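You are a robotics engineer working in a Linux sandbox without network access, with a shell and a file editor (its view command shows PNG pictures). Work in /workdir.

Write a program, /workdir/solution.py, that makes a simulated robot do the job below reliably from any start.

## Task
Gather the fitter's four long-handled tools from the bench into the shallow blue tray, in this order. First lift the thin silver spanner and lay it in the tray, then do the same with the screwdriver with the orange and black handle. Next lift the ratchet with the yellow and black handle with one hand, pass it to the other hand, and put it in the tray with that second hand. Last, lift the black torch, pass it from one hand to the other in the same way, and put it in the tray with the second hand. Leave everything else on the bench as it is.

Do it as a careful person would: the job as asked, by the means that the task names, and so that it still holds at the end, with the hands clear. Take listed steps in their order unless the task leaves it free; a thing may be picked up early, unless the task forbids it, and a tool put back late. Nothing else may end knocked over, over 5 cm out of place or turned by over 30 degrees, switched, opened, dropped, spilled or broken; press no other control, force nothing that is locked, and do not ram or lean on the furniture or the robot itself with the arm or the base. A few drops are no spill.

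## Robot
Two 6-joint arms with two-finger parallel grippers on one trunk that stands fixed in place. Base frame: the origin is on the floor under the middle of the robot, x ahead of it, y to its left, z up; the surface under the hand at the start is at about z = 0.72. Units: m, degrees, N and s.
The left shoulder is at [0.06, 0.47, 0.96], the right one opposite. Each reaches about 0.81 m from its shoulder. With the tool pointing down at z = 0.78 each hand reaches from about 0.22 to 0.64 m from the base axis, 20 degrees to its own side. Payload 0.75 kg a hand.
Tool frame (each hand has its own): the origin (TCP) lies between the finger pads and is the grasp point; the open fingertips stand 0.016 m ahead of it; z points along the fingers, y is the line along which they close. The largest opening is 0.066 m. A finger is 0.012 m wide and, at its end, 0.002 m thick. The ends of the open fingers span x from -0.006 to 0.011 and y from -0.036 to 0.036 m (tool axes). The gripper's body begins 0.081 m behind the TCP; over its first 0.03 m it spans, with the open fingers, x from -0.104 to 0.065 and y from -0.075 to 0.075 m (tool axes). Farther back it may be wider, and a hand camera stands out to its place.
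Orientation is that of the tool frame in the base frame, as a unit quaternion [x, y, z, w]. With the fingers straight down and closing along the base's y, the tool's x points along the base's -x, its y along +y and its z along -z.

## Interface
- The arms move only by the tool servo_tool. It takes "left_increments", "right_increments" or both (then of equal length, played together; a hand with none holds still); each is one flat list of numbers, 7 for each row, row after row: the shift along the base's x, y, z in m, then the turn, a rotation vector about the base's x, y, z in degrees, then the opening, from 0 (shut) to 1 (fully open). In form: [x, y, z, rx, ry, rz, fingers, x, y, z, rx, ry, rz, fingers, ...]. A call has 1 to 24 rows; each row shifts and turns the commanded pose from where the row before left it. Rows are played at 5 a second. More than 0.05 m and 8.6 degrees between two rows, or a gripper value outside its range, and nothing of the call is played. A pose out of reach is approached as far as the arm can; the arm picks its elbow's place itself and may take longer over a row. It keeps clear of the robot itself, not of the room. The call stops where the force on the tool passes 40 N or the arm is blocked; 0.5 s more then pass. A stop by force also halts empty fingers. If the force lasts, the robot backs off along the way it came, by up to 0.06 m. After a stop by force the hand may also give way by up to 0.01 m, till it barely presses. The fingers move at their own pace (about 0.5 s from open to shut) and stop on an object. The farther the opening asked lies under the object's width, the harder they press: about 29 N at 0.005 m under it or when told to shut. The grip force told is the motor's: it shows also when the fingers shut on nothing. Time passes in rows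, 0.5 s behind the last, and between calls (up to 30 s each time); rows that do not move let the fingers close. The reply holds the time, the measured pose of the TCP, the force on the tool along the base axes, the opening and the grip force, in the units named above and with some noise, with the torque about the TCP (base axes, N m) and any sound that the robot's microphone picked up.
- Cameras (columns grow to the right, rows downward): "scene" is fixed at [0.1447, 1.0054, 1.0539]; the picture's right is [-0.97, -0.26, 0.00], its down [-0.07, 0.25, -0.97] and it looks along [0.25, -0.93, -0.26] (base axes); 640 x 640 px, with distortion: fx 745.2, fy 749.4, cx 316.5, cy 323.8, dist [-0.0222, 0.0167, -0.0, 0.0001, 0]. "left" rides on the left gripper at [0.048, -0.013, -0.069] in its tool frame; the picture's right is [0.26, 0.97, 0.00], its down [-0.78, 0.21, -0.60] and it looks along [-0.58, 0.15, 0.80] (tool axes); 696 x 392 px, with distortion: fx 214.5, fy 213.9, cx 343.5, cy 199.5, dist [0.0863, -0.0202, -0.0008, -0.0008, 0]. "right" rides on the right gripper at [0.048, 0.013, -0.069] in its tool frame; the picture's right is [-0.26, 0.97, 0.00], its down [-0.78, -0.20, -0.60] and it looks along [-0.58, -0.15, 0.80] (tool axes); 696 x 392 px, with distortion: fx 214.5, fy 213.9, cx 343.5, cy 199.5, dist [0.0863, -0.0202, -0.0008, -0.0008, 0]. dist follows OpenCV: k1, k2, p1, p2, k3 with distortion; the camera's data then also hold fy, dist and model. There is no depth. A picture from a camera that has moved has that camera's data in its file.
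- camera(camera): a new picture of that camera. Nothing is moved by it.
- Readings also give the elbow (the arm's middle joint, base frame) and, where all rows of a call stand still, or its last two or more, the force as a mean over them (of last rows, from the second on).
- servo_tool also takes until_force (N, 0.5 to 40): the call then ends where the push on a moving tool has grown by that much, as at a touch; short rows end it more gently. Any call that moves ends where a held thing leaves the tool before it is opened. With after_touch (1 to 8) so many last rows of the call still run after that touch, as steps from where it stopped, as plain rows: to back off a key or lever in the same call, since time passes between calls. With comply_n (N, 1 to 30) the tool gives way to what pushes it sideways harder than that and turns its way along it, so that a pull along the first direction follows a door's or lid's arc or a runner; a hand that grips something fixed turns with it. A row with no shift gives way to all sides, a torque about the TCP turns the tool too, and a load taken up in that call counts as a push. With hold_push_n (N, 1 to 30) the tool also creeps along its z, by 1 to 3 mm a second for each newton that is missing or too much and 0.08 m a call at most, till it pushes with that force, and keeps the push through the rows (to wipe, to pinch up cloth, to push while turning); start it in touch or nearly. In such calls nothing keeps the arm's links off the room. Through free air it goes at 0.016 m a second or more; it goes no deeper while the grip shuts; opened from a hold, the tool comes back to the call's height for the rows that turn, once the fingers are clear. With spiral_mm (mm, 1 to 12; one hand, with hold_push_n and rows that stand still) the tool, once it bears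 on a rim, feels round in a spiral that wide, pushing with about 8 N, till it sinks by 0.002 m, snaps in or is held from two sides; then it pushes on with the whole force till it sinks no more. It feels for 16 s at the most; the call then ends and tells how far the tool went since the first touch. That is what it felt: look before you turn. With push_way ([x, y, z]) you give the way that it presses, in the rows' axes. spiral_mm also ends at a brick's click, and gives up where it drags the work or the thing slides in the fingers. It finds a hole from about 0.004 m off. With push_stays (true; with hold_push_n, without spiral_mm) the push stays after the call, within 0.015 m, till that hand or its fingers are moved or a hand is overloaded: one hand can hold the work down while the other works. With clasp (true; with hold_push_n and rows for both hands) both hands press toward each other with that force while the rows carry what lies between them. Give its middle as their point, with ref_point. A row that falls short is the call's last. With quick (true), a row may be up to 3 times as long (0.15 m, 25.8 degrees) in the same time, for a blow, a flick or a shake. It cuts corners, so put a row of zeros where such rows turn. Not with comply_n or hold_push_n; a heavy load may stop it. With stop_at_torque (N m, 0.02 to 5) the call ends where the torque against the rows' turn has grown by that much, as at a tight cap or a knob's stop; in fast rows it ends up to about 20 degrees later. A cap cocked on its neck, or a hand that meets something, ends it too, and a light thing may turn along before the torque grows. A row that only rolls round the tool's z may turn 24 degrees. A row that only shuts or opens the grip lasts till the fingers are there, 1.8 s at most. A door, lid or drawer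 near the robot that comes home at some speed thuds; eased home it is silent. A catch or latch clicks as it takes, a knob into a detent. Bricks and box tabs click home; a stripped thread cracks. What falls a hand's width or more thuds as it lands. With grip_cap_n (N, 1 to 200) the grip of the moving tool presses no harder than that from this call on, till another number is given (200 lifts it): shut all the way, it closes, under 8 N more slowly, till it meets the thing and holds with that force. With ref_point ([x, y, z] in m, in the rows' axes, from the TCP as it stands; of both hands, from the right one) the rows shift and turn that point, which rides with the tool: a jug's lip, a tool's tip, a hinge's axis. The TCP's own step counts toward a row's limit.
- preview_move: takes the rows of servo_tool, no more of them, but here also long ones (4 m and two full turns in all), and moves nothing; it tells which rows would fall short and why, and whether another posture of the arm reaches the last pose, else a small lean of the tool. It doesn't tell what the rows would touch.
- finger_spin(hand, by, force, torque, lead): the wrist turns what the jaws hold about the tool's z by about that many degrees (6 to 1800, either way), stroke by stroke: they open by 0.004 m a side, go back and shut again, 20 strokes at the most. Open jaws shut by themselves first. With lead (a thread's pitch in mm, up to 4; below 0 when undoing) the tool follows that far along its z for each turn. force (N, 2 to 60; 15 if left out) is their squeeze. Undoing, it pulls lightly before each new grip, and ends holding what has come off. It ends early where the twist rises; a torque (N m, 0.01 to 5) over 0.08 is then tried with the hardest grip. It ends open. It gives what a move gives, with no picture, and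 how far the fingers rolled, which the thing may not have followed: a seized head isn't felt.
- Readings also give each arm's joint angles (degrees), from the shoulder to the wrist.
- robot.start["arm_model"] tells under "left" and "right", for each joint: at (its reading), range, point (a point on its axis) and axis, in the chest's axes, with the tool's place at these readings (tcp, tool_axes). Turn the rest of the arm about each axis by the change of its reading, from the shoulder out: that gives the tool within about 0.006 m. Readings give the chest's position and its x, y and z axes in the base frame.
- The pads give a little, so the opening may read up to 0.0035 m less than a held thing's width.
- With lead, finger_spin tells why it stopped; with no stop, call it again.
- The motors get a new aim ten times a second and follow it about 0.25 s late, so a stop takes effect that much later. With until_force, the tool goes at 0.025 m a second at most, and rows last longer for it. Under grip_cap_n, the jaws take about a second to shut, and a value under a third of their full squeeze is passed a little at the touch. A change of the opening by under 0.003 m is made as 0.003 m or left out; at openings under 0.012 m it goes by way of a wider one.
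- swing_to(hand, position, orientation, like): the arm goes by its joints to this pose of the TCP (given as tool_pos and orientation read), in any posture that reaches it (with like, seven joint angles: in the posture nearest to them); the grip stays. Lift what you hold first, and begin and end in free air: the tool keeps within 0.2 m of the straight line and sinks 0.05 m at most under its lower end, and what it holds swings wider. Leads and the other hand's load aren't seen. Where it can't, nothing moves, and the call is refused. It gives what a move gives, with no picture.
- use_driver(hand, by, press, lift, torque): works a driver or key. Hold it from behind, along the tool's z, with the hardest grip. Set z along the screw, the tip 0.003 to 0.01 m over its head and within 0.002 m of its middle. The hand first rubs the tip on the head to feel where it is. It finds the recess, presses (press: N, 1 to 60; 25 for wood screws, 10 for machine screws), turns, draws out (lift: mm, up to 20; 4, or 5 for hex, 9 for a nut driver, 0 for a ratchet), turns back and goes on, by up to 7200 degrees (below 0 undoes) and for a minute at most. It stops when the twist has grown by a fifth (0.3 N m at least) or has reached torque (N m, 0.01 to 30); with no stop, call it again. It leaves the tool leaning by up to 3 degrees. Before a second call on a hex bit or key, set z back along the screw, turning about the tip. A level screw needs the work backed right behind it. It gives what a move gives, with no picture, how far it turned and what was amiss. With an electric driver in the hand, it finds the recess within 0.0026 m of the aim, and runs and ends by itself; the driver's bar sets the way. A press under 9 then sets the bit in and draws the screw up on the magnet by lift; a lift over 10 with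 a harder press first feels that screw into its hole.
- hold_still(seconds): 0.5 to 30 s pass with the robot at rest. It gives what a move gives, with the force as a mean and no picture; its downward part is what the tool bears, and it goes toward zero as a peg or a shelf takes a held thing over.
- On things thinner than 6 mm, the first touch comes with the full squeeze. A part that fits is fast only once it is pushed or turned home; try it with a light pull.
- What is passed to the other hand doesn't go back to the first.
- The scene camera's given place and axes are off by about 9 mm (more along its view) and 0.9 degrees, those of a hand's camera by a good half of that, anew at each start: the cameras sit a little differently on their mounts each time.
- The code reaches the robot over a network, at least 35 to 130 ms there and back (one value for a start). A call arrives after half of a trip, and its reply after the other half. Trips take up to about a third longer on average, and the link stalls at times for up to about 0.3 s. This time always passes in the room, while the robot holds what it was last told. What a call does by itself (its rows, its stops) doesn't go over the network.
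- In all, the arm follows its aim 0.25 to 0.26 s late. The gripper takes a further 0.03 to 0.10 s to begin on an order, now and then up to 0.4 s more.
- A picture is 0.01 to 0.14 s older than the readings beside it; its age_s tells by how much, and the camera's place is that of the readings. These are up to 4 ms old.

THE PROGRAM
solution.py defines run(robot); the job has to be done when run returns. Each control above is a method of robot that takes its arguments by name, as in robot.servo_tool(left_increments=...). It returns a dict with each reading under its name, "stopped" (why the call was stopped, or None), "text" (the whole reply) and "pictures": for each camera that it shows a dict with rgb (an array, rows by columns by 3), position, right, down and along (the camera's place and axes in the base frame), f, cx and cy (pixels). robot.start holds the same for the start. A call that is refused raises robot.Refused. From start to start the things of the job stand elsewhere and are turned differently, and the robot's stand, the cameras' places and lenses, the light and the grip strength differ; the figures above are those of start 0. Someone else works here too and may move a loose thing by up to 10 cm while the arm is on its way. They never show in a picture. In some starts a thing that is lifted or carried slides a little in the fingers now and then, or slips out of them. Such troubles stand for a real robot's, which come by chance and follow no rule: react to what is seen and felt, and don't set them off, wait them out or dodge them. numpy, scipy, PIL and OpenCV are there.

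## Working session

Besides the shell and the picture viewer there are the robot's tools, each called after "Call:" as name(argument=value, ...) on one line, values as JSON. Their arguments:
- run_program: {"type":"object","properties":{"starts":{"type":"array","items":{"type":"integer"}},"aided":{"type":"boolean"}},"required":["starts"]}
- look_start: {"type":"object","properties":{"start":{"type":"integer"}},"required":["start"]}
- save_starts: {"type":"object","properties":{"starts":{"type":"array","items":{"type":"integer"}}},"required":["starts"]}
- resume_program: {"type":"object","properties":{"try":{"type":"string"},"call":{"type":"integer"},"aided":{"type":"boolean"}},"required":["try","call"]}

Start 0 reads:
time: 0.0
left_tool_pos: [0.4524, 0.3019, 0.9982]
left_orientation: [0.0, 1.0, 0.003, -0.004]
left_force: [0.3, -0.5, 0.2]
left_moment: [0.0, 0.0, -0.03]
left_opening: 0.066
left_grip_force: 0.0
left_joint angles: [23.2, 14.2, 0.0, 83.1, 0.0, 83.3, 23.2]
left_elbow: [0.181, 0.4179, 1.236]
right_tool_pos: [0.3312, -0.125, 0.9819]
right_orientation: [-0.001, 1.0, -0.006, -0.003]
right_force: [0.3, -0.6, -1.0]
right_moment: [0.07, -0.06, 0.0]
right_opening: 0.066
right_grip_force: 0.1
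right_joint angles: [51.9, 17.1, 0.0, 82.0, -0.1, 81.6, 51.7]
right_elbow: [0.1499, -0.356, 1.2289]
chest position: [-0.0, -0.0, 0.9601]
chest axes: [[1.0, 0.0, 0.0], [0.0, 1.0, 0.0], [0.0, 0.0, 1.0]]
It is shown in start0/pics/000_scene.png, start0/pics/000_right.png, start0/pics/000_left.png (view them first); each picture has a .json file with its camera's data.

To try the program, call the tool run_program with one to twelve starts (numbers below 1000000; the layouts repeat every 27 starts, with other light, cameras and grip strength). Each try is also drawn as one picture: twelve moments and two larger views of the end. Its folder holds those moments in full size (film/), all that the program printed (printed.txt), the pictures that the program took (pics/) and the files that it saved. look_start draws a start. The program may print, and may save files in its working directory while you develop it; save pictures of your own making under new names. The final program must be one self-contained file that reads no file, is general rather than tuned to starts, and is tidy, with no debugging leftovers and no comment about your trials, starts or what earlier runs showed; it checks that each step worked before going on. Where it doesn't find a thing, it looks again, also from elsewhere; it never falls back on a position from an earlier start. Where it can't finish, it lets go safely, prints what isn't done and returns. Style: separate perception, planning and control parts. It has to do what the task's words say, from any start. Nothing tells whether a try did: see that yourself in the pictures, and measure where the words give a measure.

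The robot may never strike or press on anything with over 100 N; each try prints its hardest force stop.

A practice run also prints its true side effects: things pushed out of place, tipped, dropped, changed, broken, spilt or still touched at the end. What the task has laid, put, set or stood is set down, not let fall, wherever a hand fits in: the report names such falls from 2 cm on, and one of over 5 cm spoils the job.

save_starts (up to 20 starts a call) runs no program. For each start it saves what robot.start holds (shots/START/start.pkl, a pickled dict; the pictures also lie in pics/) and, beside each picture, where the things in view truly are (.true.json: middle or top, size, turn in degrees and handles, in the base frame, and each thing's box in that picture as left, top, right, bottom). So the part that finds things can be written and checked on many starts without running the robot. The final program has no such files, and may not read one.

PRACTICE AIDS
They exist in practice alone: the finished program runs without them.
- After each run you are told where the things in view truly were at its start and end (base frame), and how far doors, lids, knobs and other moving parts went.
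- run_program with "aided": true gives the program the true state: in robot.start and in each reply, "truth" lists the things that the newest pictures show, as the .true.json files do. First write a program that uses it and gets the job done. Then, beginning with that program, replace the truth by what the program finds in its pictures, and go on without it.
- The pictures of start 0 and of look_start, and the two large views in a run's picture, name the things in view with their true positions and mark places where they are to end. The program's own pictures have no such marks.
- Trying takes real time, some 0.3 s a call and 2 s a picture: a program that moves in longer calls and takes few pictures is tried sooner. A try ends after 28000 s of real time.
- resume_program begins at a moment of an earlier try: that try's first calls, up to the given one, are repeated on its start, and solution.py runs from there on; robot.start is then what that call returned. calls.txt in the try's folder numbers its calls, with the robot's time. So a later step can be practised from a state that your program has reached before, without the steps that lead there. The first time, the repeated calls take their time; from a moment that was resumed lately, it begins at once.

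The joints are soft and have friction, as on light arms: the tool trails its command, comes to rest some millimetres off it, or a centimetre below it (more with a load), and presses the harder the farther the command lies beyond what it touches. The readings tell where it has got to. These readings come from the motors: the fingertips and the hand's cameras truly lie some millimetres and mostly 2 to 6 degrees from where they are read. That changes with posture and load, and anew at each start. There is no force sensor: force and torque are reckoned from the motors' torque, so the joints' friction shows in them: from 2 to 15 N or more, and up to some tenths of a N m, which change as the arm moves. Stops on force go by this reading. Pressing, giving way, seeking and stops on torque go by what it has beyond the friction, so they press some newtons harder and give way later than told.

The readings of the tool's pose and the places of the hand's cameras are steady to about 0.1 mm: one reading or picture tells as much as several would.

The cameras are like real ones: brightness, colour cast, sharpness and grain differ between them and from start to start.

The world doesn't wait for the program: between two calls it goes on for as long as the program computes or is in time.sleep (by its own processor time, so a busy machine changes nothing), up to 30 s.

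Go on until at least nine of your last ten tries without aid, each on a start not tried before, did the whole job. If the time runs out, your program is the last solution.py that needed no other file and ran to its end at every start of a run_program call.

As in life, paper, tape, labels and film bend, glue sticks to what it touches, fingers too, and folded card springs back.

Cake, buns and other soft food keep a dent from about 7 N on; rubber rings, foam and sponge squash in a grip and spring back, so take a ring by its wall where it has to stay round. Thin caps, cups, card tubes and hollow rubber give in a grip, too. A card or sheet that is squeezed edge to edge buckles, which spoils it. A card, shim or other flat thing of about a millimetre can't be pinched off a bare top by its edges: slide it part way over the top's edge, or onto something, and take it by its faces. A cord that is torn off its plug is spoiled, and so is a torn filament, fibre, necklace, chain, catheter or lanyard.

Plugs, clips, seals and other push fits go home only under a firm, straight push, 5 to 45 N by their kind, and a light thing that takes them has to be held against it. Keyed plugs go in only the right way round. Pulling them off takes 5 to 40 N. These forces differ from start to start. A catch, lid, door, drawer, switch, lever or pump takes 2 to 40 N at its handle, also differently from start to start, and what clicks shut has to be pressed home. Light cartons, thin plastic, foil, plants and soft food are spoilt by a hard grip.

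```bash
cd /workdir; ls -laR . | head -50; cat start0/pics/*.json; nproc; free -g; python3 -c "import cv2, scipy, numpy; print(cv2.__version__, scipy.__version__, numpy.__version__)"; pip list 2>/dev/null
```

```text
.:
total 16
drwxr-xr-x  4 agent agent 4096 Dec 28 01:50 .
drwxr-xr-x 22 root  root  4096 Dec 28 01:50 ..
drwxr-xr-x  2 agent agent 4096 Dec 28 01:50 pics
drwxr-xr-x  3 agent agent 4096 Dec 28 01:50 start0

./pics:
total 8
drwxr-xr-x 2 agent agent 4096 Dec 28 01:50 .
drwxr-xr-x 4 agent agent 4096 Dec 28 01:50 ..

./start0:
total 12
drwxr-xr-x 3 agent agent 4096 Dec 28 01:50 .
drwxr-xr-x 4 agent agent 4096 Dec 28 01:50 ..
drwxr-xr-x 2 agent agent 4096 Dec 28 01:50 pics

./start0/pics:
total 1392
drwxr-xr-x 2 agent agent   4096 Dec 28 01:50 .
drwxr-xr-x 3 agent agent   4096 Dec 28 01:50 ..
-rw-r--r-- 1 agent agent    277 Jan  1  1970 000_left.json
-rw-r--r-- 1 agent agent 392121 Jan  1  1970 000_left.png
-rw-r--r-- 1 agent agent    280 Jan  1  1970 000_right.json
-rw-r--r-- 1 agent agent 402099 Jan  1  1970 000_right.png
-rw-r--r-- 1 agent agent    275 Jan  1  1970 000_scene.json
-rw-r--r-- 1 agent agent 603015 Jan  1  1970 000_scene.png
{"position": [0.4051, 0.2893, 1.0682], "right": [-0.2553, 0.9669, 0.0065], "down": [0.7806, 0.2023, 0.5914], "along": [0.5705, 0.156, -0.8063], "f": 214.5, "cx": 343.5, "cy": 199.5, "fy": 213.9, "dist": [0.0863, -0.0202, -0.0008, -0.0008, 0], "model": "radial", "age_s": 0.024}{"position": [0.2846, -0.1115, 1.0505], "right": [0.2553, 0.9668, -0.0125], "down": [0.7795, -0.1982, 0.5942], "along": [0.572, -0.1614, -0.8043], "f": 214.5, "cx": 343.5, "cy": 199.5, "fy": 213.9, "dist": [0.0863, -0.0202, -0.0008, -0.0008, 0], "model": "radial", "age_s": 0.034}{"position": [0.1447, 1.0054, 1.0539], "right": [-0.9666, -0.2562, 0.0], "down":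 [-0.0663, 0.2501, -0.9659], "along": [0.2475, -0.9337, -0.2587], "f": 745.2, "cx": 316.5, "cy": 323.8, "fy": 749.4, "dist": [-0.0222, 0.0167, -0.0, 0.0001, 0], "model": "radial", "age_s": 0.045}2
               total        used        free      shared  buff/cache   available
Mem:               3           0           3           0           0           3
Swap:              0           0           0
4.12.0 1.16.1 2.3.5
```

View /workdir/start0/pics/000_scene.png

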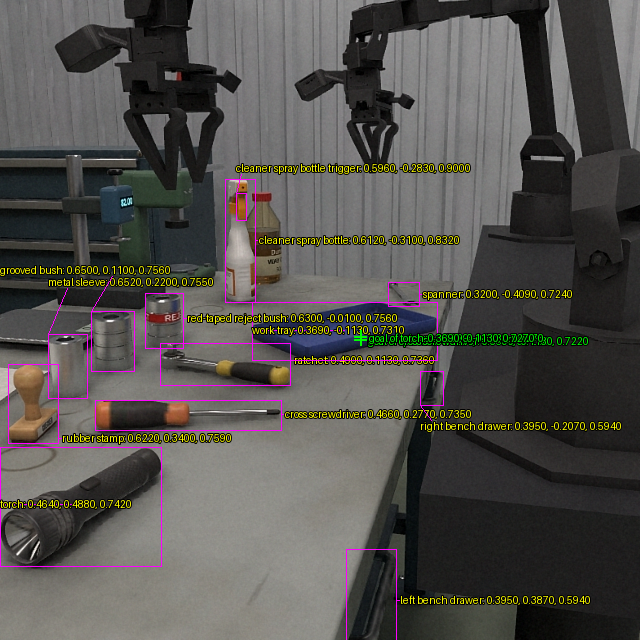

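View /workdir/start0/pics/000_right.png

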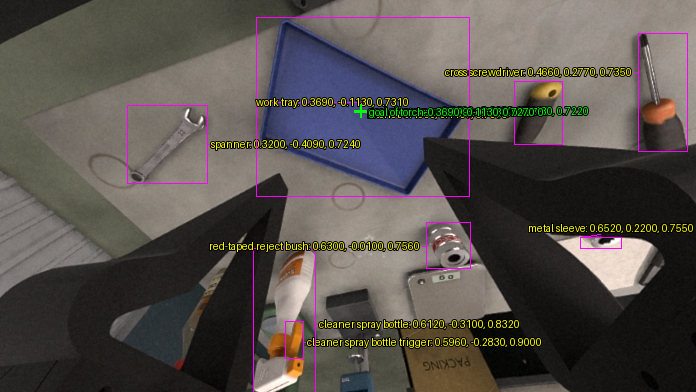

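View /workdir/start0/pics/000_left.png

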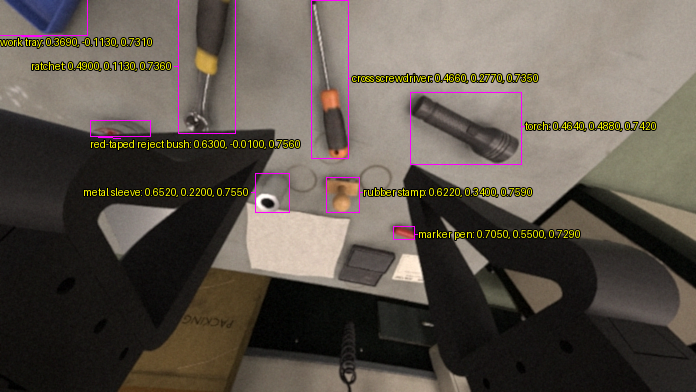

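Call:
save_starts(starts=[0,1,2,3,4,5,6,7,8,9,10,11,12,13,14,15,16,17,18,19])

```text
shots/0: start.pkl, pics/000_scene.true.json, pics/000_right.true.json, pics/000_left.true.json
shots/1: start.pkl, pics/000_scene.true.json, pics/000_right.true.json, pics/000_left.true.json
shots/2: start.pkl, pics/000_scene.true.json, pics/000_right.true.json, pics/000_left.true.json
shots/3: start.pkl, pics/000_scene.true.json, pics/000_right.true.json, pics/000_left.true.json
shots/4: start.pkl, pics/000_scene.true.json, pics/000_right.true.json, pics/000_left.true.json
shots/5: start.pkl, pics/000_scene.true.json, pics/000_right.true.json, pics/000_left.true.json
shots/6: start.pkl, pics/000_scene.true.json, pics/000_right.true.json, pics/000_left.true.json
shots/7: start.pkl, pics/000_scene.true.json, pics/000_right.true.json, pics/000_left.true.json
shots/8: start.pkl, pics/000_scene.true.json, pics/000_right.true.json, pics/000_left.true.json
shots/9: start.pkl, pics/000_scene.true.json, pics/000_right.true.json, pics/000_left.true.json
shots/10: start.pkl, pics/000_scene.true.json, pics/000_right.true.json, pics/000_left.true.json
shots/11: start.pkl, pics/000_scene.true.json, pics/000_right.true.json, pics/000_left.true.json
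shots/12: start.pkl, pics/000_scene.true.json, pics/000_right.true.json, pics/000_left.true.json
shots/13: start.pkl, pics/000_scene.true.json, pics/000_right.true.json, pics/000_left.true.json
shots/14: start.pkl, pics/000_scene.true.json, pics/000_right.true.json, pics/000_left.true.json
shots/15: start.pkl, pics/000_scene.true.json, pics/000_right.true.json, pics/000_left.true.json
shots/16: start.pkl, pics/000_scene.true.json, pics/000_right.true.json, pics/000_left.true.json
shots/17: start.pkl, pics/000_scene.true.json, pics/000_right.true.json, pics/000_left.true.json
shots/18: start.pkl, pics/000_scene.true.json, pics/000_right.true.json, pics/000_left.true.json
shots/19: start.pkl, pics/000_scene.true.json, pics/000_right.true.json, pics/000_left.true.json
```

Call:
look_start(start=1)

```text
time: 0.0
left_tool_pos: [0.3373, 0.1069, 0.9991]
left_orientation: [0.001, 1.0, 0.005, -0.004]
left_force: [0.4, -0.4, -0.8]
left_moment: [0.01, 0.0, -0.01]
left_opening: 0.0659
left_grip_force: 0.1
left_joint angles: [52.6, 20.4, 0.0, 73.7, 0.1, 86.7, 52.5]
left_elbow: [0.157, 0.3421, 1.2201]
right_tool_pos: [0.3636, -0.2073, 1.0365]
right_orientation: [-0.001, 1.0, -0.003, -0.003]
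right_force: [-0.1, -0.3, -0.4]
right_moment: [-0.02, 0.04, 0.04]
right_opening: 0.0659
right_grip_force: 0.0
right_joint angles: [40.9, 8.5, 0.0, 83.7, -0.1, 88.3, 40.8]
right_elbow: [0.138, -0.4019, 1.248]
chest position: [-0.0, -0.0001, 0.9601]
chest axes: [[1.0, 0.0, 0.0], [0.0, 1.0, 0.0], [0.0, 0.0, 1.0]]
pictures: runs/002_start1/pics/000_scene.png, runs/002_start1/pics/000_right.png, runs/002_start1/pics/000_left.png
```

Call:
save_starts(starts=[20,21,22,23,24,25,26,27,28,29,30,31,32,33,34,35,36,37,38,39])

```text
shots/20: start.pkl, pics/000_scene.true.json, pics/000_right.true.json, pics/000_left.true.json
shots/21: start.pkl, pics/000_scene.true.json, pics/000_right.true.json, pics/000_left.true.json
shots/22: start.pkl, pics/000_scene.true.json, pics/000_right.true.json, pics/000_left.true.json
shots/23: start.pkl, pics/000_scene.true.json, pics/000_right.true.json, pics/000_left.true.json
shots/24: start.pkl, pics/000_scene.true.json, pics/000_right.true.json, pics/000_left.true.json
shots/25: start.pkl, pics/000_scene.true.json, pics/000_right.true.json, pics/000_left.true.json
shots/26: start.pkl, pics/000_scene.true.json, pics/000_right.true.json, pics/000_left.true.json
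shots/27: start.pkl, pics/000_scene.true.json, pics/000_right.true.json, pics/000_left.true.json
shots/28: start.pkl, pics/000_scene.true.json, pics/000_right.true.json, pics/000_left.true.json
shots/29: start.pkl, pics/000_scene.true.json, pics/000_right.true.json, pics/000_left.true.json
shots/30: start.pkl, pics/000_scene.true.json, pics/000_right.true.json, pics/000_left.true.json
shots/31: start.pkl, pics/000_scene.true.json, pics/000_right.true.json, pics/000_left.true.json
shots/32: start.pkl, pics/000_scene.true.json, pics/000_right.true.json, pics/000_left.true.json
shots/33: start.pkl, pics/000_scene.true.json, pics/000_right.true.json, pics/000_left.true.json
shots/34: start.pkl, pics/000_scene.true.json, pics/000_right.true.json, pics/000_left.true.json
shots/35: start.pkl, pics/000_scene.true.json, pics/000_right.true.json, pics/000_left.true.json
shots/36: start.pkl, pics/000_scene.true.json, pics/000_right.true.json, pics/000_left.true.json
shots/37: start.pkl, pics/000_scene.true.json, pics/000_right.true.json, pics/000_left.true.json
shots/38: start.pkl, pics/000_scene.true.json, pics/000_right.true.json, pics/000_left.true.json
shots/39: start.pkl, pics/000_scene.true.json, pics/000_right.true.json, pics/000_left.true.json
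```

```bash
cd /workdir; ls shots/0 shots/0/pics; cat shots/0/pics/*.true.json; python3 -c "
import pickle
d=pickle.load(open('shots/0/start.pkl','rb'))
for k,v in d.items():
    if k=='pictures':
        for c,p in v.items(): print(c,{a:(b if a!='rgb' else b.shape) for a,b in p.items()})
    else: print(k,repr(v))
"
```

```text
shots/0:
pics
start.pkl

shots/0/pics:
000_left.json
000_left.png
000_left.true.json
000_right.json
000_right.png
000_right.true.json
000_scene.json
000_scene.png
000_scene.true.json
{"time_s": 0.0, "things": [{"name": "spanner", "centre": [0.32, -0.409, 0.724], "size": [0.174, 0.03, 0.009], "yaw": 111.0, "tilt": 1, "foot_top_z": [0.718, 0.729], "handles": [[0.32, -0.408, 0.724]]}, {"name": "work tray", "top": [0.369, -0.113, 0.722], "size": [0.23, 0.12], "yaw": 51.0}, {"name": "cross screwdriver", "centre": [0.466, 0.277, 0.735], "size": [0.204, 0.034, 0.031], "yaw": -156.0, "tilt": 0, "foot_top_z": [0.72, 0.751], "handles": [[0.517, 0.3, 0.735]], "box": [311, 0, 348, 158]}, {"name": "ratchet", "centre": [0.49, 0.113, 0.736], "size": [0.199, 0.034, 0.032], "yaw": -14.0, "tilt": 0, "foot_top_z": [0.72, 0.752], "handles": [[0.439, 0.126, 0.732]], "box": [178, -5, 235, 133]}, {"name": "work tray", "centre": [0.369, -0.113, 0.731], "size": [0.26, 0.15, 0.022], "yaw": 51.0, "tilt": 0, "foot_top_z": [0.72, 0.742], "box": [-4, -8, 87, 35]}, {"name": "torch", "centre": [0.464, 0.488, 0.742], "size": [0.167, 0.044, 0.044], "yaw": 80.0, "tilt": 0, "foot_top_z": [0.72, 0.764], "handles": [[0.461, 0.465, 0.738]], "box": [410, 92, 521, 164]}, {"name": "rubber stamp", "centre": [0.622, 0.34, 0.759], "size": [0.062, 0.032, 0.078], "yaw": -80.0, "tilt": 0, "foot_top_z": [0.72, 0.798], "handles": [[0.622, 0.34, 0.781]], "box": [326, 177, 359, 212]}, {"name": "cleaner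 spray bottle trigger", "centre": [0.596, -0.283, 0.9], "handles": [[0.593, -0.277, 0.895]], "moves": "turns", "axis": [-0.87, -0.5, 0.0], "pivot": [0.599, -0.287, 0.923], "now": -0.0, "shut_open": [0.0, 20.0]}, {"name": "metal sleeve", "centre": [0.652, 0.22, 0.755], "size": [0.04, 0.039, 0.07], "yaw": -90.0, "tilt": 0, "foot_top_z": [0.72, 0.79], "box": [255, 173, 289, 212]}, {"name": "grooved bush", "centre": [0.65, 0.11, 0.756], "size": [0.052, 0.051, 0.072], "yaw": -90.0, "tilt": 0, "foot_top_z": [0.72, 0.792]}, {"name": "cleaner spray bottle", "centre": [0.612, -0.31, 0.832], "size": [0.099, 0.052, 0.225], "yaw": -60.0, "tilt": 0, "foot_top_z": [0.72, 0.945]}, {"name": "red-taped reject bush", "centre": [0.63, -0.01, 0.756], "size": [0.052, 0.051, 0.072], "yaw": -90.0, "tilt": 0, "foot_top_z": [0.72, 0.792], "box": [90, 120, 150, 136]}, {"name": "right bench drawer", "centre": [0.395, -0.207, 0.594], "handles": [[0.23, -0.207, 0.61]], "moves": "slides", "axis": [-1.0, 0.0, 0.0], "now": 0.0, "shut_open": [0.0, 0.34]}, {"name": "left bench drawer", "centre": [0.395, 0.387, 0.594], "handles": [[0.23, 0.387, 0.61]], "moves": "slides", "axis": [-1.0, 0.0, 0.0], "now": 0.0, "shut_open": [0.0, 0.34]}, {"name": "marker pen", "centre": [0.705, 0.55, 0.729], "size": [0.135, 0.02, 0.018], "yaw": -96.0, "tilt": 0, "foot_top_z": [0.72, 0.738], "box": [393, 226, 414, 239]}]}{"time_s": 0.0, "things": [{"name": "spanner", "centre": [0.32, -0.409, 0.724], "size": [0.174, 0.03, 0.009], "yaw": 111.0, "tilt": 1, "foot_top_z": [0.718, 0.729], "handles": [[0.32, -0.408, 0.724]], "box": [127, 105, 207, 183]}, {"name": "work tray", "top": [0.369, -0.113, 0.722], "size": [0.23, 0.12], "yaw": 51.0}, {"name": "cross screwdriver", "centre": [0.466, 0.277, 0.735], "size": [0.204, 0.034, 0.031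], "yaw": -156.0, "tilt": 0, "foot_top_z": [0.72, 0.751], "handles": [[0.517, 0.3, 0.735]], "box": [638, 33, 687, 151]}, {"name": "ratchet", "centre": [0.49, 0.113, 0.736], "size": [0.199, 0.034, 0.032], "yaw": -14.0, "tilt": 0, "foot_top_z": [0.72, 0.752], "handles": [[0.439, 0.126, 0.732]], "box": [514, 81, 562, 144]}, {"name": "work tray", "centre": [0.369, -0.113, 0.731], "size": [0.26, 0.15, 0.022], "yaw": 51.0, "tilt": 0, "foot_top_z": [0.72, 0.742], "box": [256, 17, 469, 196]}, {"name": "torch", "centre": [0.464, 0.488, 0.742], "size": [0.167, 0.044, 0.044], "yaw": 80.0, "tilt": 0, "foot_top_z": [0.72, 0.764], "handles": [[0.461, 0.465, 0.738]]}, {"name": "rubber stamp", "centre": [0.622, 0.34, 0.759], "size": [0.062, 0.032, 0.078], "yaw": -80.0, "tilt": 0, "foot_top_z": [0.72, 0.798], "handles": [[0.622, 0.34, 0.781]]}, {"name": "cleaner spray bottle trigger", "centre": [0.596, -0.283, 0.9], "handles": [[0.593, -0.277, 0.895]], "moves": "turns", "axis": [-0.87, -0.5, 0.0], "pivot": [0.599, -0.287, 0.923], "now": -0.0, "shut_open": [0.0, 20.0], "box": [285, 321, 303, 358]}, {"name": "metal sleeve", "centre": [0.652, 0.22, 0.755], "size": [0.04, 0.039, 0.07], "yaw": -90.0, "tilt": 0, "foot_top_z": [0.72, 0.79], "box": [580, 237, 621, 248]}, {"name": "grooved bush", "centre": [0.65, 0.11, 0.756], "size": [0.052, 0.051, 0.072], "yaw": -90.0, "tilt": 0, "foot_top_z": [0.72, 0.792]}, {"name": "cleaner spray bottle", "centre": [0.612, -0.31, 0.832], "size": [0.099, 0.052, 0.225], "yaw": -60.0, "tilt": 0, "foot_top_z": [0.72, 0.945], "box": [253, 248, 315, 396]}, {"name": "red-taped reject bush", "centre": [0.63, -0.01, 0.756], "size": [0.052, 0.051, 0.072], "yaw": -90.0, "tilt": 0, "foot_top_z": [0.72, 0.792], "box": [426, 222, 470, 268]}, {"name": "right bench drawer",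 "centre": [0.395, -0.207, 0.594], "handles": [[0.23, -0.207, 0.61]], "moves": "slides", "axis": [-1.0, 0.0, 0.0], "now": 0.0, "shut_open": [0.0, 0.34]}, {"name": "left bench drawer", "centre": [0.395, 0.387, 0.594], "handles": [[0.23, 0.387, 0.61]], "moves": "slides", "axis": [-1.0, 0.0, 0.0], "now": 0.0, "shut_open": [0.0, 0.34]}, {"name": "marker pen", "centre": [0.705, 0.55, 0.729], "size": [0.135, 0.02, 0.018], "yaw": -96.0, "tilt": 0, "foot_top_z": [0.72, 0.738]}]}{"time_s": 0.0, "things": [{"name": "spanner", "centre": [0.32, -0.409, 0.724], "size": [0.174, 0.03, 0.009], "yaw": 111.0, "tilt": 1, "foot_top_z": [0.718, 0.729], "handles": [[0.32, -0.408, 0.724]], "box": [388, 282, 419, 306]}, {"name": "work tray", "top": [0.369, -0.113, 0.722], "size": [0.23, 0.12], "yaw": 51.0}, {"name": "cross screwdriver", "centre": [0.466, 0.277, 0.735], "size": [0.204, 0.034, 0.031], "yaw": -156.0, "tilt": 0, "foot_top_z": [0.72, 0.751], "handles": [[0.517, 0.3, 0.735]], "box": [95, 400, 281, 430]}, {"name": "ratchet", "centre": [0.49, 0.113, 0.736], "size": [0.199, 0.034, 0.032], "yaw": -14.0, "tilt": 0, "foot_top_z": [0.72, 0.752], "handles": [[0.439, 0.126, 0.732]], "box": [160, 343, 290, 385]}, {"name": "work tray", "centre": [0.369, -0.113, 0.731], "size": [0.26, 0.15, 0.022], "yaw": 51.0, "tilt": 0, "foot_top_z": [0.72, 0.742], "box": [252, 302, 437, 360]}, {"name": "torch", "centre": [0.464, 0.488, 0.742], "size": [0.167, 0.044, 0.044], "yaw": 80.0, "tilt": 0, "foot_top_z": [0.72, 0.764], "handles": [[0.461, 0.465, 0.738]], "box": [0, 447, 161, 566]}, {"name": "rubber stamp", "centre": [0.622, 0.34, 0.759], "size": [0.062, 0.032, 0.078], "yaw": -80.0, "tilt": 0, "foot_top_z": [0.72, 0.798], "handles": [[0.622, 0.34, 0.781]], "box": [8, 364, 58, 443]}, {"name": "cleaner spray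 bottle trigger", "centre": [0.596, -0.283, 0.9], "handles": [[0.593, -0.277, 0.895]], "moves": "turns", "axis": [-0.87, -0.5, 0.0], "pivot": [0.599, -0.287, 0.923], "now": -0.0, "shut_open": [0.0, 20.0], "box": [236, 193, 246, 220]}, {"name": "metal sleeve", "centre": [0.652, 0.22, 0.755], "size": [0.04, 0.039, 0.07], "yaw": -90.0, "tilt": 0, "foot_top_z": [0.72, 0.79], "box": [48, 334, 87, 398]}, {"name": "grooved bush", "centre": [0.65, 0.11, 0.756], "size": [0.052, 0.051, 0.072], "yaw": -90.0, "tilt": 0, "foot_top_z": [0.72, 0.792], "box": [91, 311, 134, 371]}, {"name": "cleaner spray bottle", "centre": [0.612, -0.31, 0.832], "size": [0.099, 0.052, 0.225], "yaw": -60.0, "tilt": 0, "foot_top_z": [0.72, 0.945], "box": [225, 179, 255, 302]}, {"name": "red-taped reject bush", "centre": [0.63, -0.01, 0.756], "size": [0.052, 0.051, 0.072], "yaw": -90.0, "tilt": 0, "foot_top_z": [0.72, 0.792], "box": [145, 293, 183, 348]}, {"name": "right bench drawer", "centre": [0.395, -0.207, 0.594], "handles": [[0.23, -0.207, 0.61]], "moves": "slides", "axis": [-1.0, 0.0, 0.0], "now": 0.0, "shut_open": [0.0, 0.34], "box": [420, 371, 443, 405]}, {"name": "left bench drawer", "centre": [0.395, 0.387, 0.594], "handles": [[0.23, 0.387, 0.61]], "moves": "slides", "axis": [-1.0, 0.0, 0.0], "now": 0.0, "shut_open": [0.0, 0.34], "box": [346, 549, 396, 651]}, {"name": "marker pen", "centre": [0.705, 0.55, 0.729], "size": [0.135, 0.02, 0.018], "yaw": -96.0, "tilt": 0, "foot_top_z": [0.72, 0.738]}]}stopped None
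text 'time: 0.0\nleft_tool_pos: [0.4524, 0.3019, 0.9982]\nleft_orientation: [0.0, 1.0, 0.003, -0.004]\nleft_force: [0.3, -0.5, 0.2]\nleft_moment: [0.0, 0.0, -0.03]\nleft_opening: 0.066\nleft_grip_force: 0.0\nleft_joint angles: [23.2, 14.2, 0.0, 83.1, 0.0, 83.3, 23.2]\nleft_elbow: [0.181, 0.4179, 1.236]\nright_tool_pos: [0.3312, -0.125, 0.9819]\nright_orientation: [-0.001, 1.0, -0.006, -0.003]\nright_force: [0.3, -0.6, -1.0]\nright_moment: [0.07, -0.06, 0.0]\nright_opening: 0.066\nright_grip_force: 0.1\nright_joint angles: [51.9, 17.1, 0.0, 82.0, -0.1, 81.6, 51.7]\nright_elbow: [0.1499, -0.356, 1.2289]\nchest position: [-0.0, -0.0, 0.9601]\nchest axes: [[1.0, 0.0, 0.0], [0.0, 1.0, 0.0], [0.0, 0.0, 1.0]]'
time 0.0
left_tool_pos [0.4524, 0.3019, 0.9982]
left_orientation [0.0, 1.0, 0.003, -0.004]
left_force [0.3, -0.5, 0.2]
left_moment [0.0, 0.0, -0.03]
left_opening 0.066
left_grip_force 0.0
left_joint angles [23.2, 14.2, 0.0, 83.1, 0.0, 83.3, 23.2]
left_elbow [0.181, 0.4179, 1.236]
right_tool_pos [0.3312, -0.125, 0.9819]
right_orientation [-0.001, 1.0, -0.006, -0.003]
right_force [0.3, -0.6, -1.0]
right_moment [0.07, -0.06, 0.0]
right_opening 0.066
right_grip_force 0.1
right_joint angles [51.9, 17.1, 0.0, 82.0, -0.1, 81.6, 51.7]
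right_elbow [0.1499, -0.356, 1.2289]
chest position [-0.0, -0.0, 0.9601]
chest axes [[1.0, 0.0, 0.0], [0.0, 1.0, 0.0], [0.0, 0.0, 1.0]]
scene {'position': array([0.1447, 1.0054, 1.0539]), 'right': array([-0.9666, -0.2562,  0.    ]), 'down': array([-0.0663,  0.2501, -0.9659]), 'along': array([ 0.2475, -0.9337, -0.2587]), 'f': 745.2, 'cx': 316.5, 'cy': 323.8, 'fy': 749.4, 'dist': array([-0.0222,  0.0167, -0.    ,  0.0001,  0.    ]), 'model': 'radial', 'age_s': 0.045, 'rgb': (640, 640, 3)}
right {'position': array([ 0.2846, -0.1115,  1.0505]), 'right': array([ 0.2553,  0.9668, -0.0125]), 'down': array([ 0.7795, -0.1982,  0.5942]), 'along': array([ 0.572 , -0.1614, -0.8043]), 'f': 214.5, 'cx': 343.5, 'cy': 199.5, 'fy': 213.9, 'dist': array([ 0.0863, -0.0202, -0.0008, -0.0008,  0.    ]), 'model': 'radial', 'age_s': 0.034, 'rgb': (392, 696, 3)}
left {'position': array([0.4051, 0.2893, 1.0682]), 'right': array([-0.2553,  0.9669,  0.0065]), 'down': array([0.7806, 0.2023, 0.5914]), 'along': array([ 0.5705,  0.156 , -0.8063]), 'f': 214.5, 'cx': 343.5, 'cy': 199.5, 'fy': 213.9, 'dist': array([ 0.0863, -0.0202, -0.0008, -0.0008,  0.    ]), 'model': 'radial', 'age_s': 0.024, 'rgb': (392, 696, 3)}
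arm_model {'left': {'at': [23.22, 14.2, 0.0, 83.13, -0.04, 83.26, 23.2], 'range': [[-175.0, 175.0], [-104.0, 70.0], [0.0, 0.0], [2.0, 178.0], [-175.0, 175.0], [-105.0, 126.0], [-175.0, 175.0]], 'point': [[0.06, 0.47, -0.048], [0.06, 0.47, 0.0], [0.06, 0.47, 0.0], [0.1807, 0.4182, 0.2762], [0.363, 0.34, 0.2507], [0.4542, 0.3009, 0.238], [0.4532, 0.3014, 0.1332]], 'axis': [[0.0, 0.0, -1.0], [0.3942, 0.919, 0.0], [0.0, 0.0, 0.0], [0.3942, 0.919, 0.0], [-0.9115, 0.391, 0.1276], [0.3943, 0.919, 0.0006], [0.0093, -0.0046, 0.9999]], 'slides': [False, False, False, False, False, False, False], 'tcp': [0.4524, 0.3019, 0.0382], 'tool_axes': [[-1.0, -0.0004, 0.0085], [-0.0004, 1.0, 0.0046], [-0.0085, 0.0046, -1.0]]}, 'right': {'at': [51.87, 17.14, 0.0, 81.99, -0.07, 81.63, 51.72], 'range': [[-175.0, 175.0], [-104.0, 70.0], [0.0, 0.0], [2.0, 178.0], [-175.0, 175.0], [-105.0, 126.0], [-175.0, 175.0]], 'point': [[0.06, -0.47, -0.0481], [0.06, -0.47, 0.0], [0.06, -0.47, 0.0], [0.1497, -0.3557, 0.2691], [0.2717, -0.2004, 0.2374], [0.3326, -0.1227, 0.2216], [0.3319, -0.1239, 0.1168]], 'axis': [[0.0, 0.0, 1.0], [-0.7866, 0.6175, 0.0], [0.0, 0.0, 0.0], [-0.7866, 0.6175, 0.0], [0.6097, 0.7766, -0.1586], [-0.7867, 0.6174, -0.0011], [-0.0073, -0.0111, -0.9999]], 'slides': [False, False, False, False, False, False, False], 'tcp': [0.3312, -0.1249, 0.0218], 'tool_axes': [[-1.0, -0.002, 0.0065], [-0.002, 0.9999, -0.0111], [-0.0065, -0.0111, -0.9999]]}}
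```

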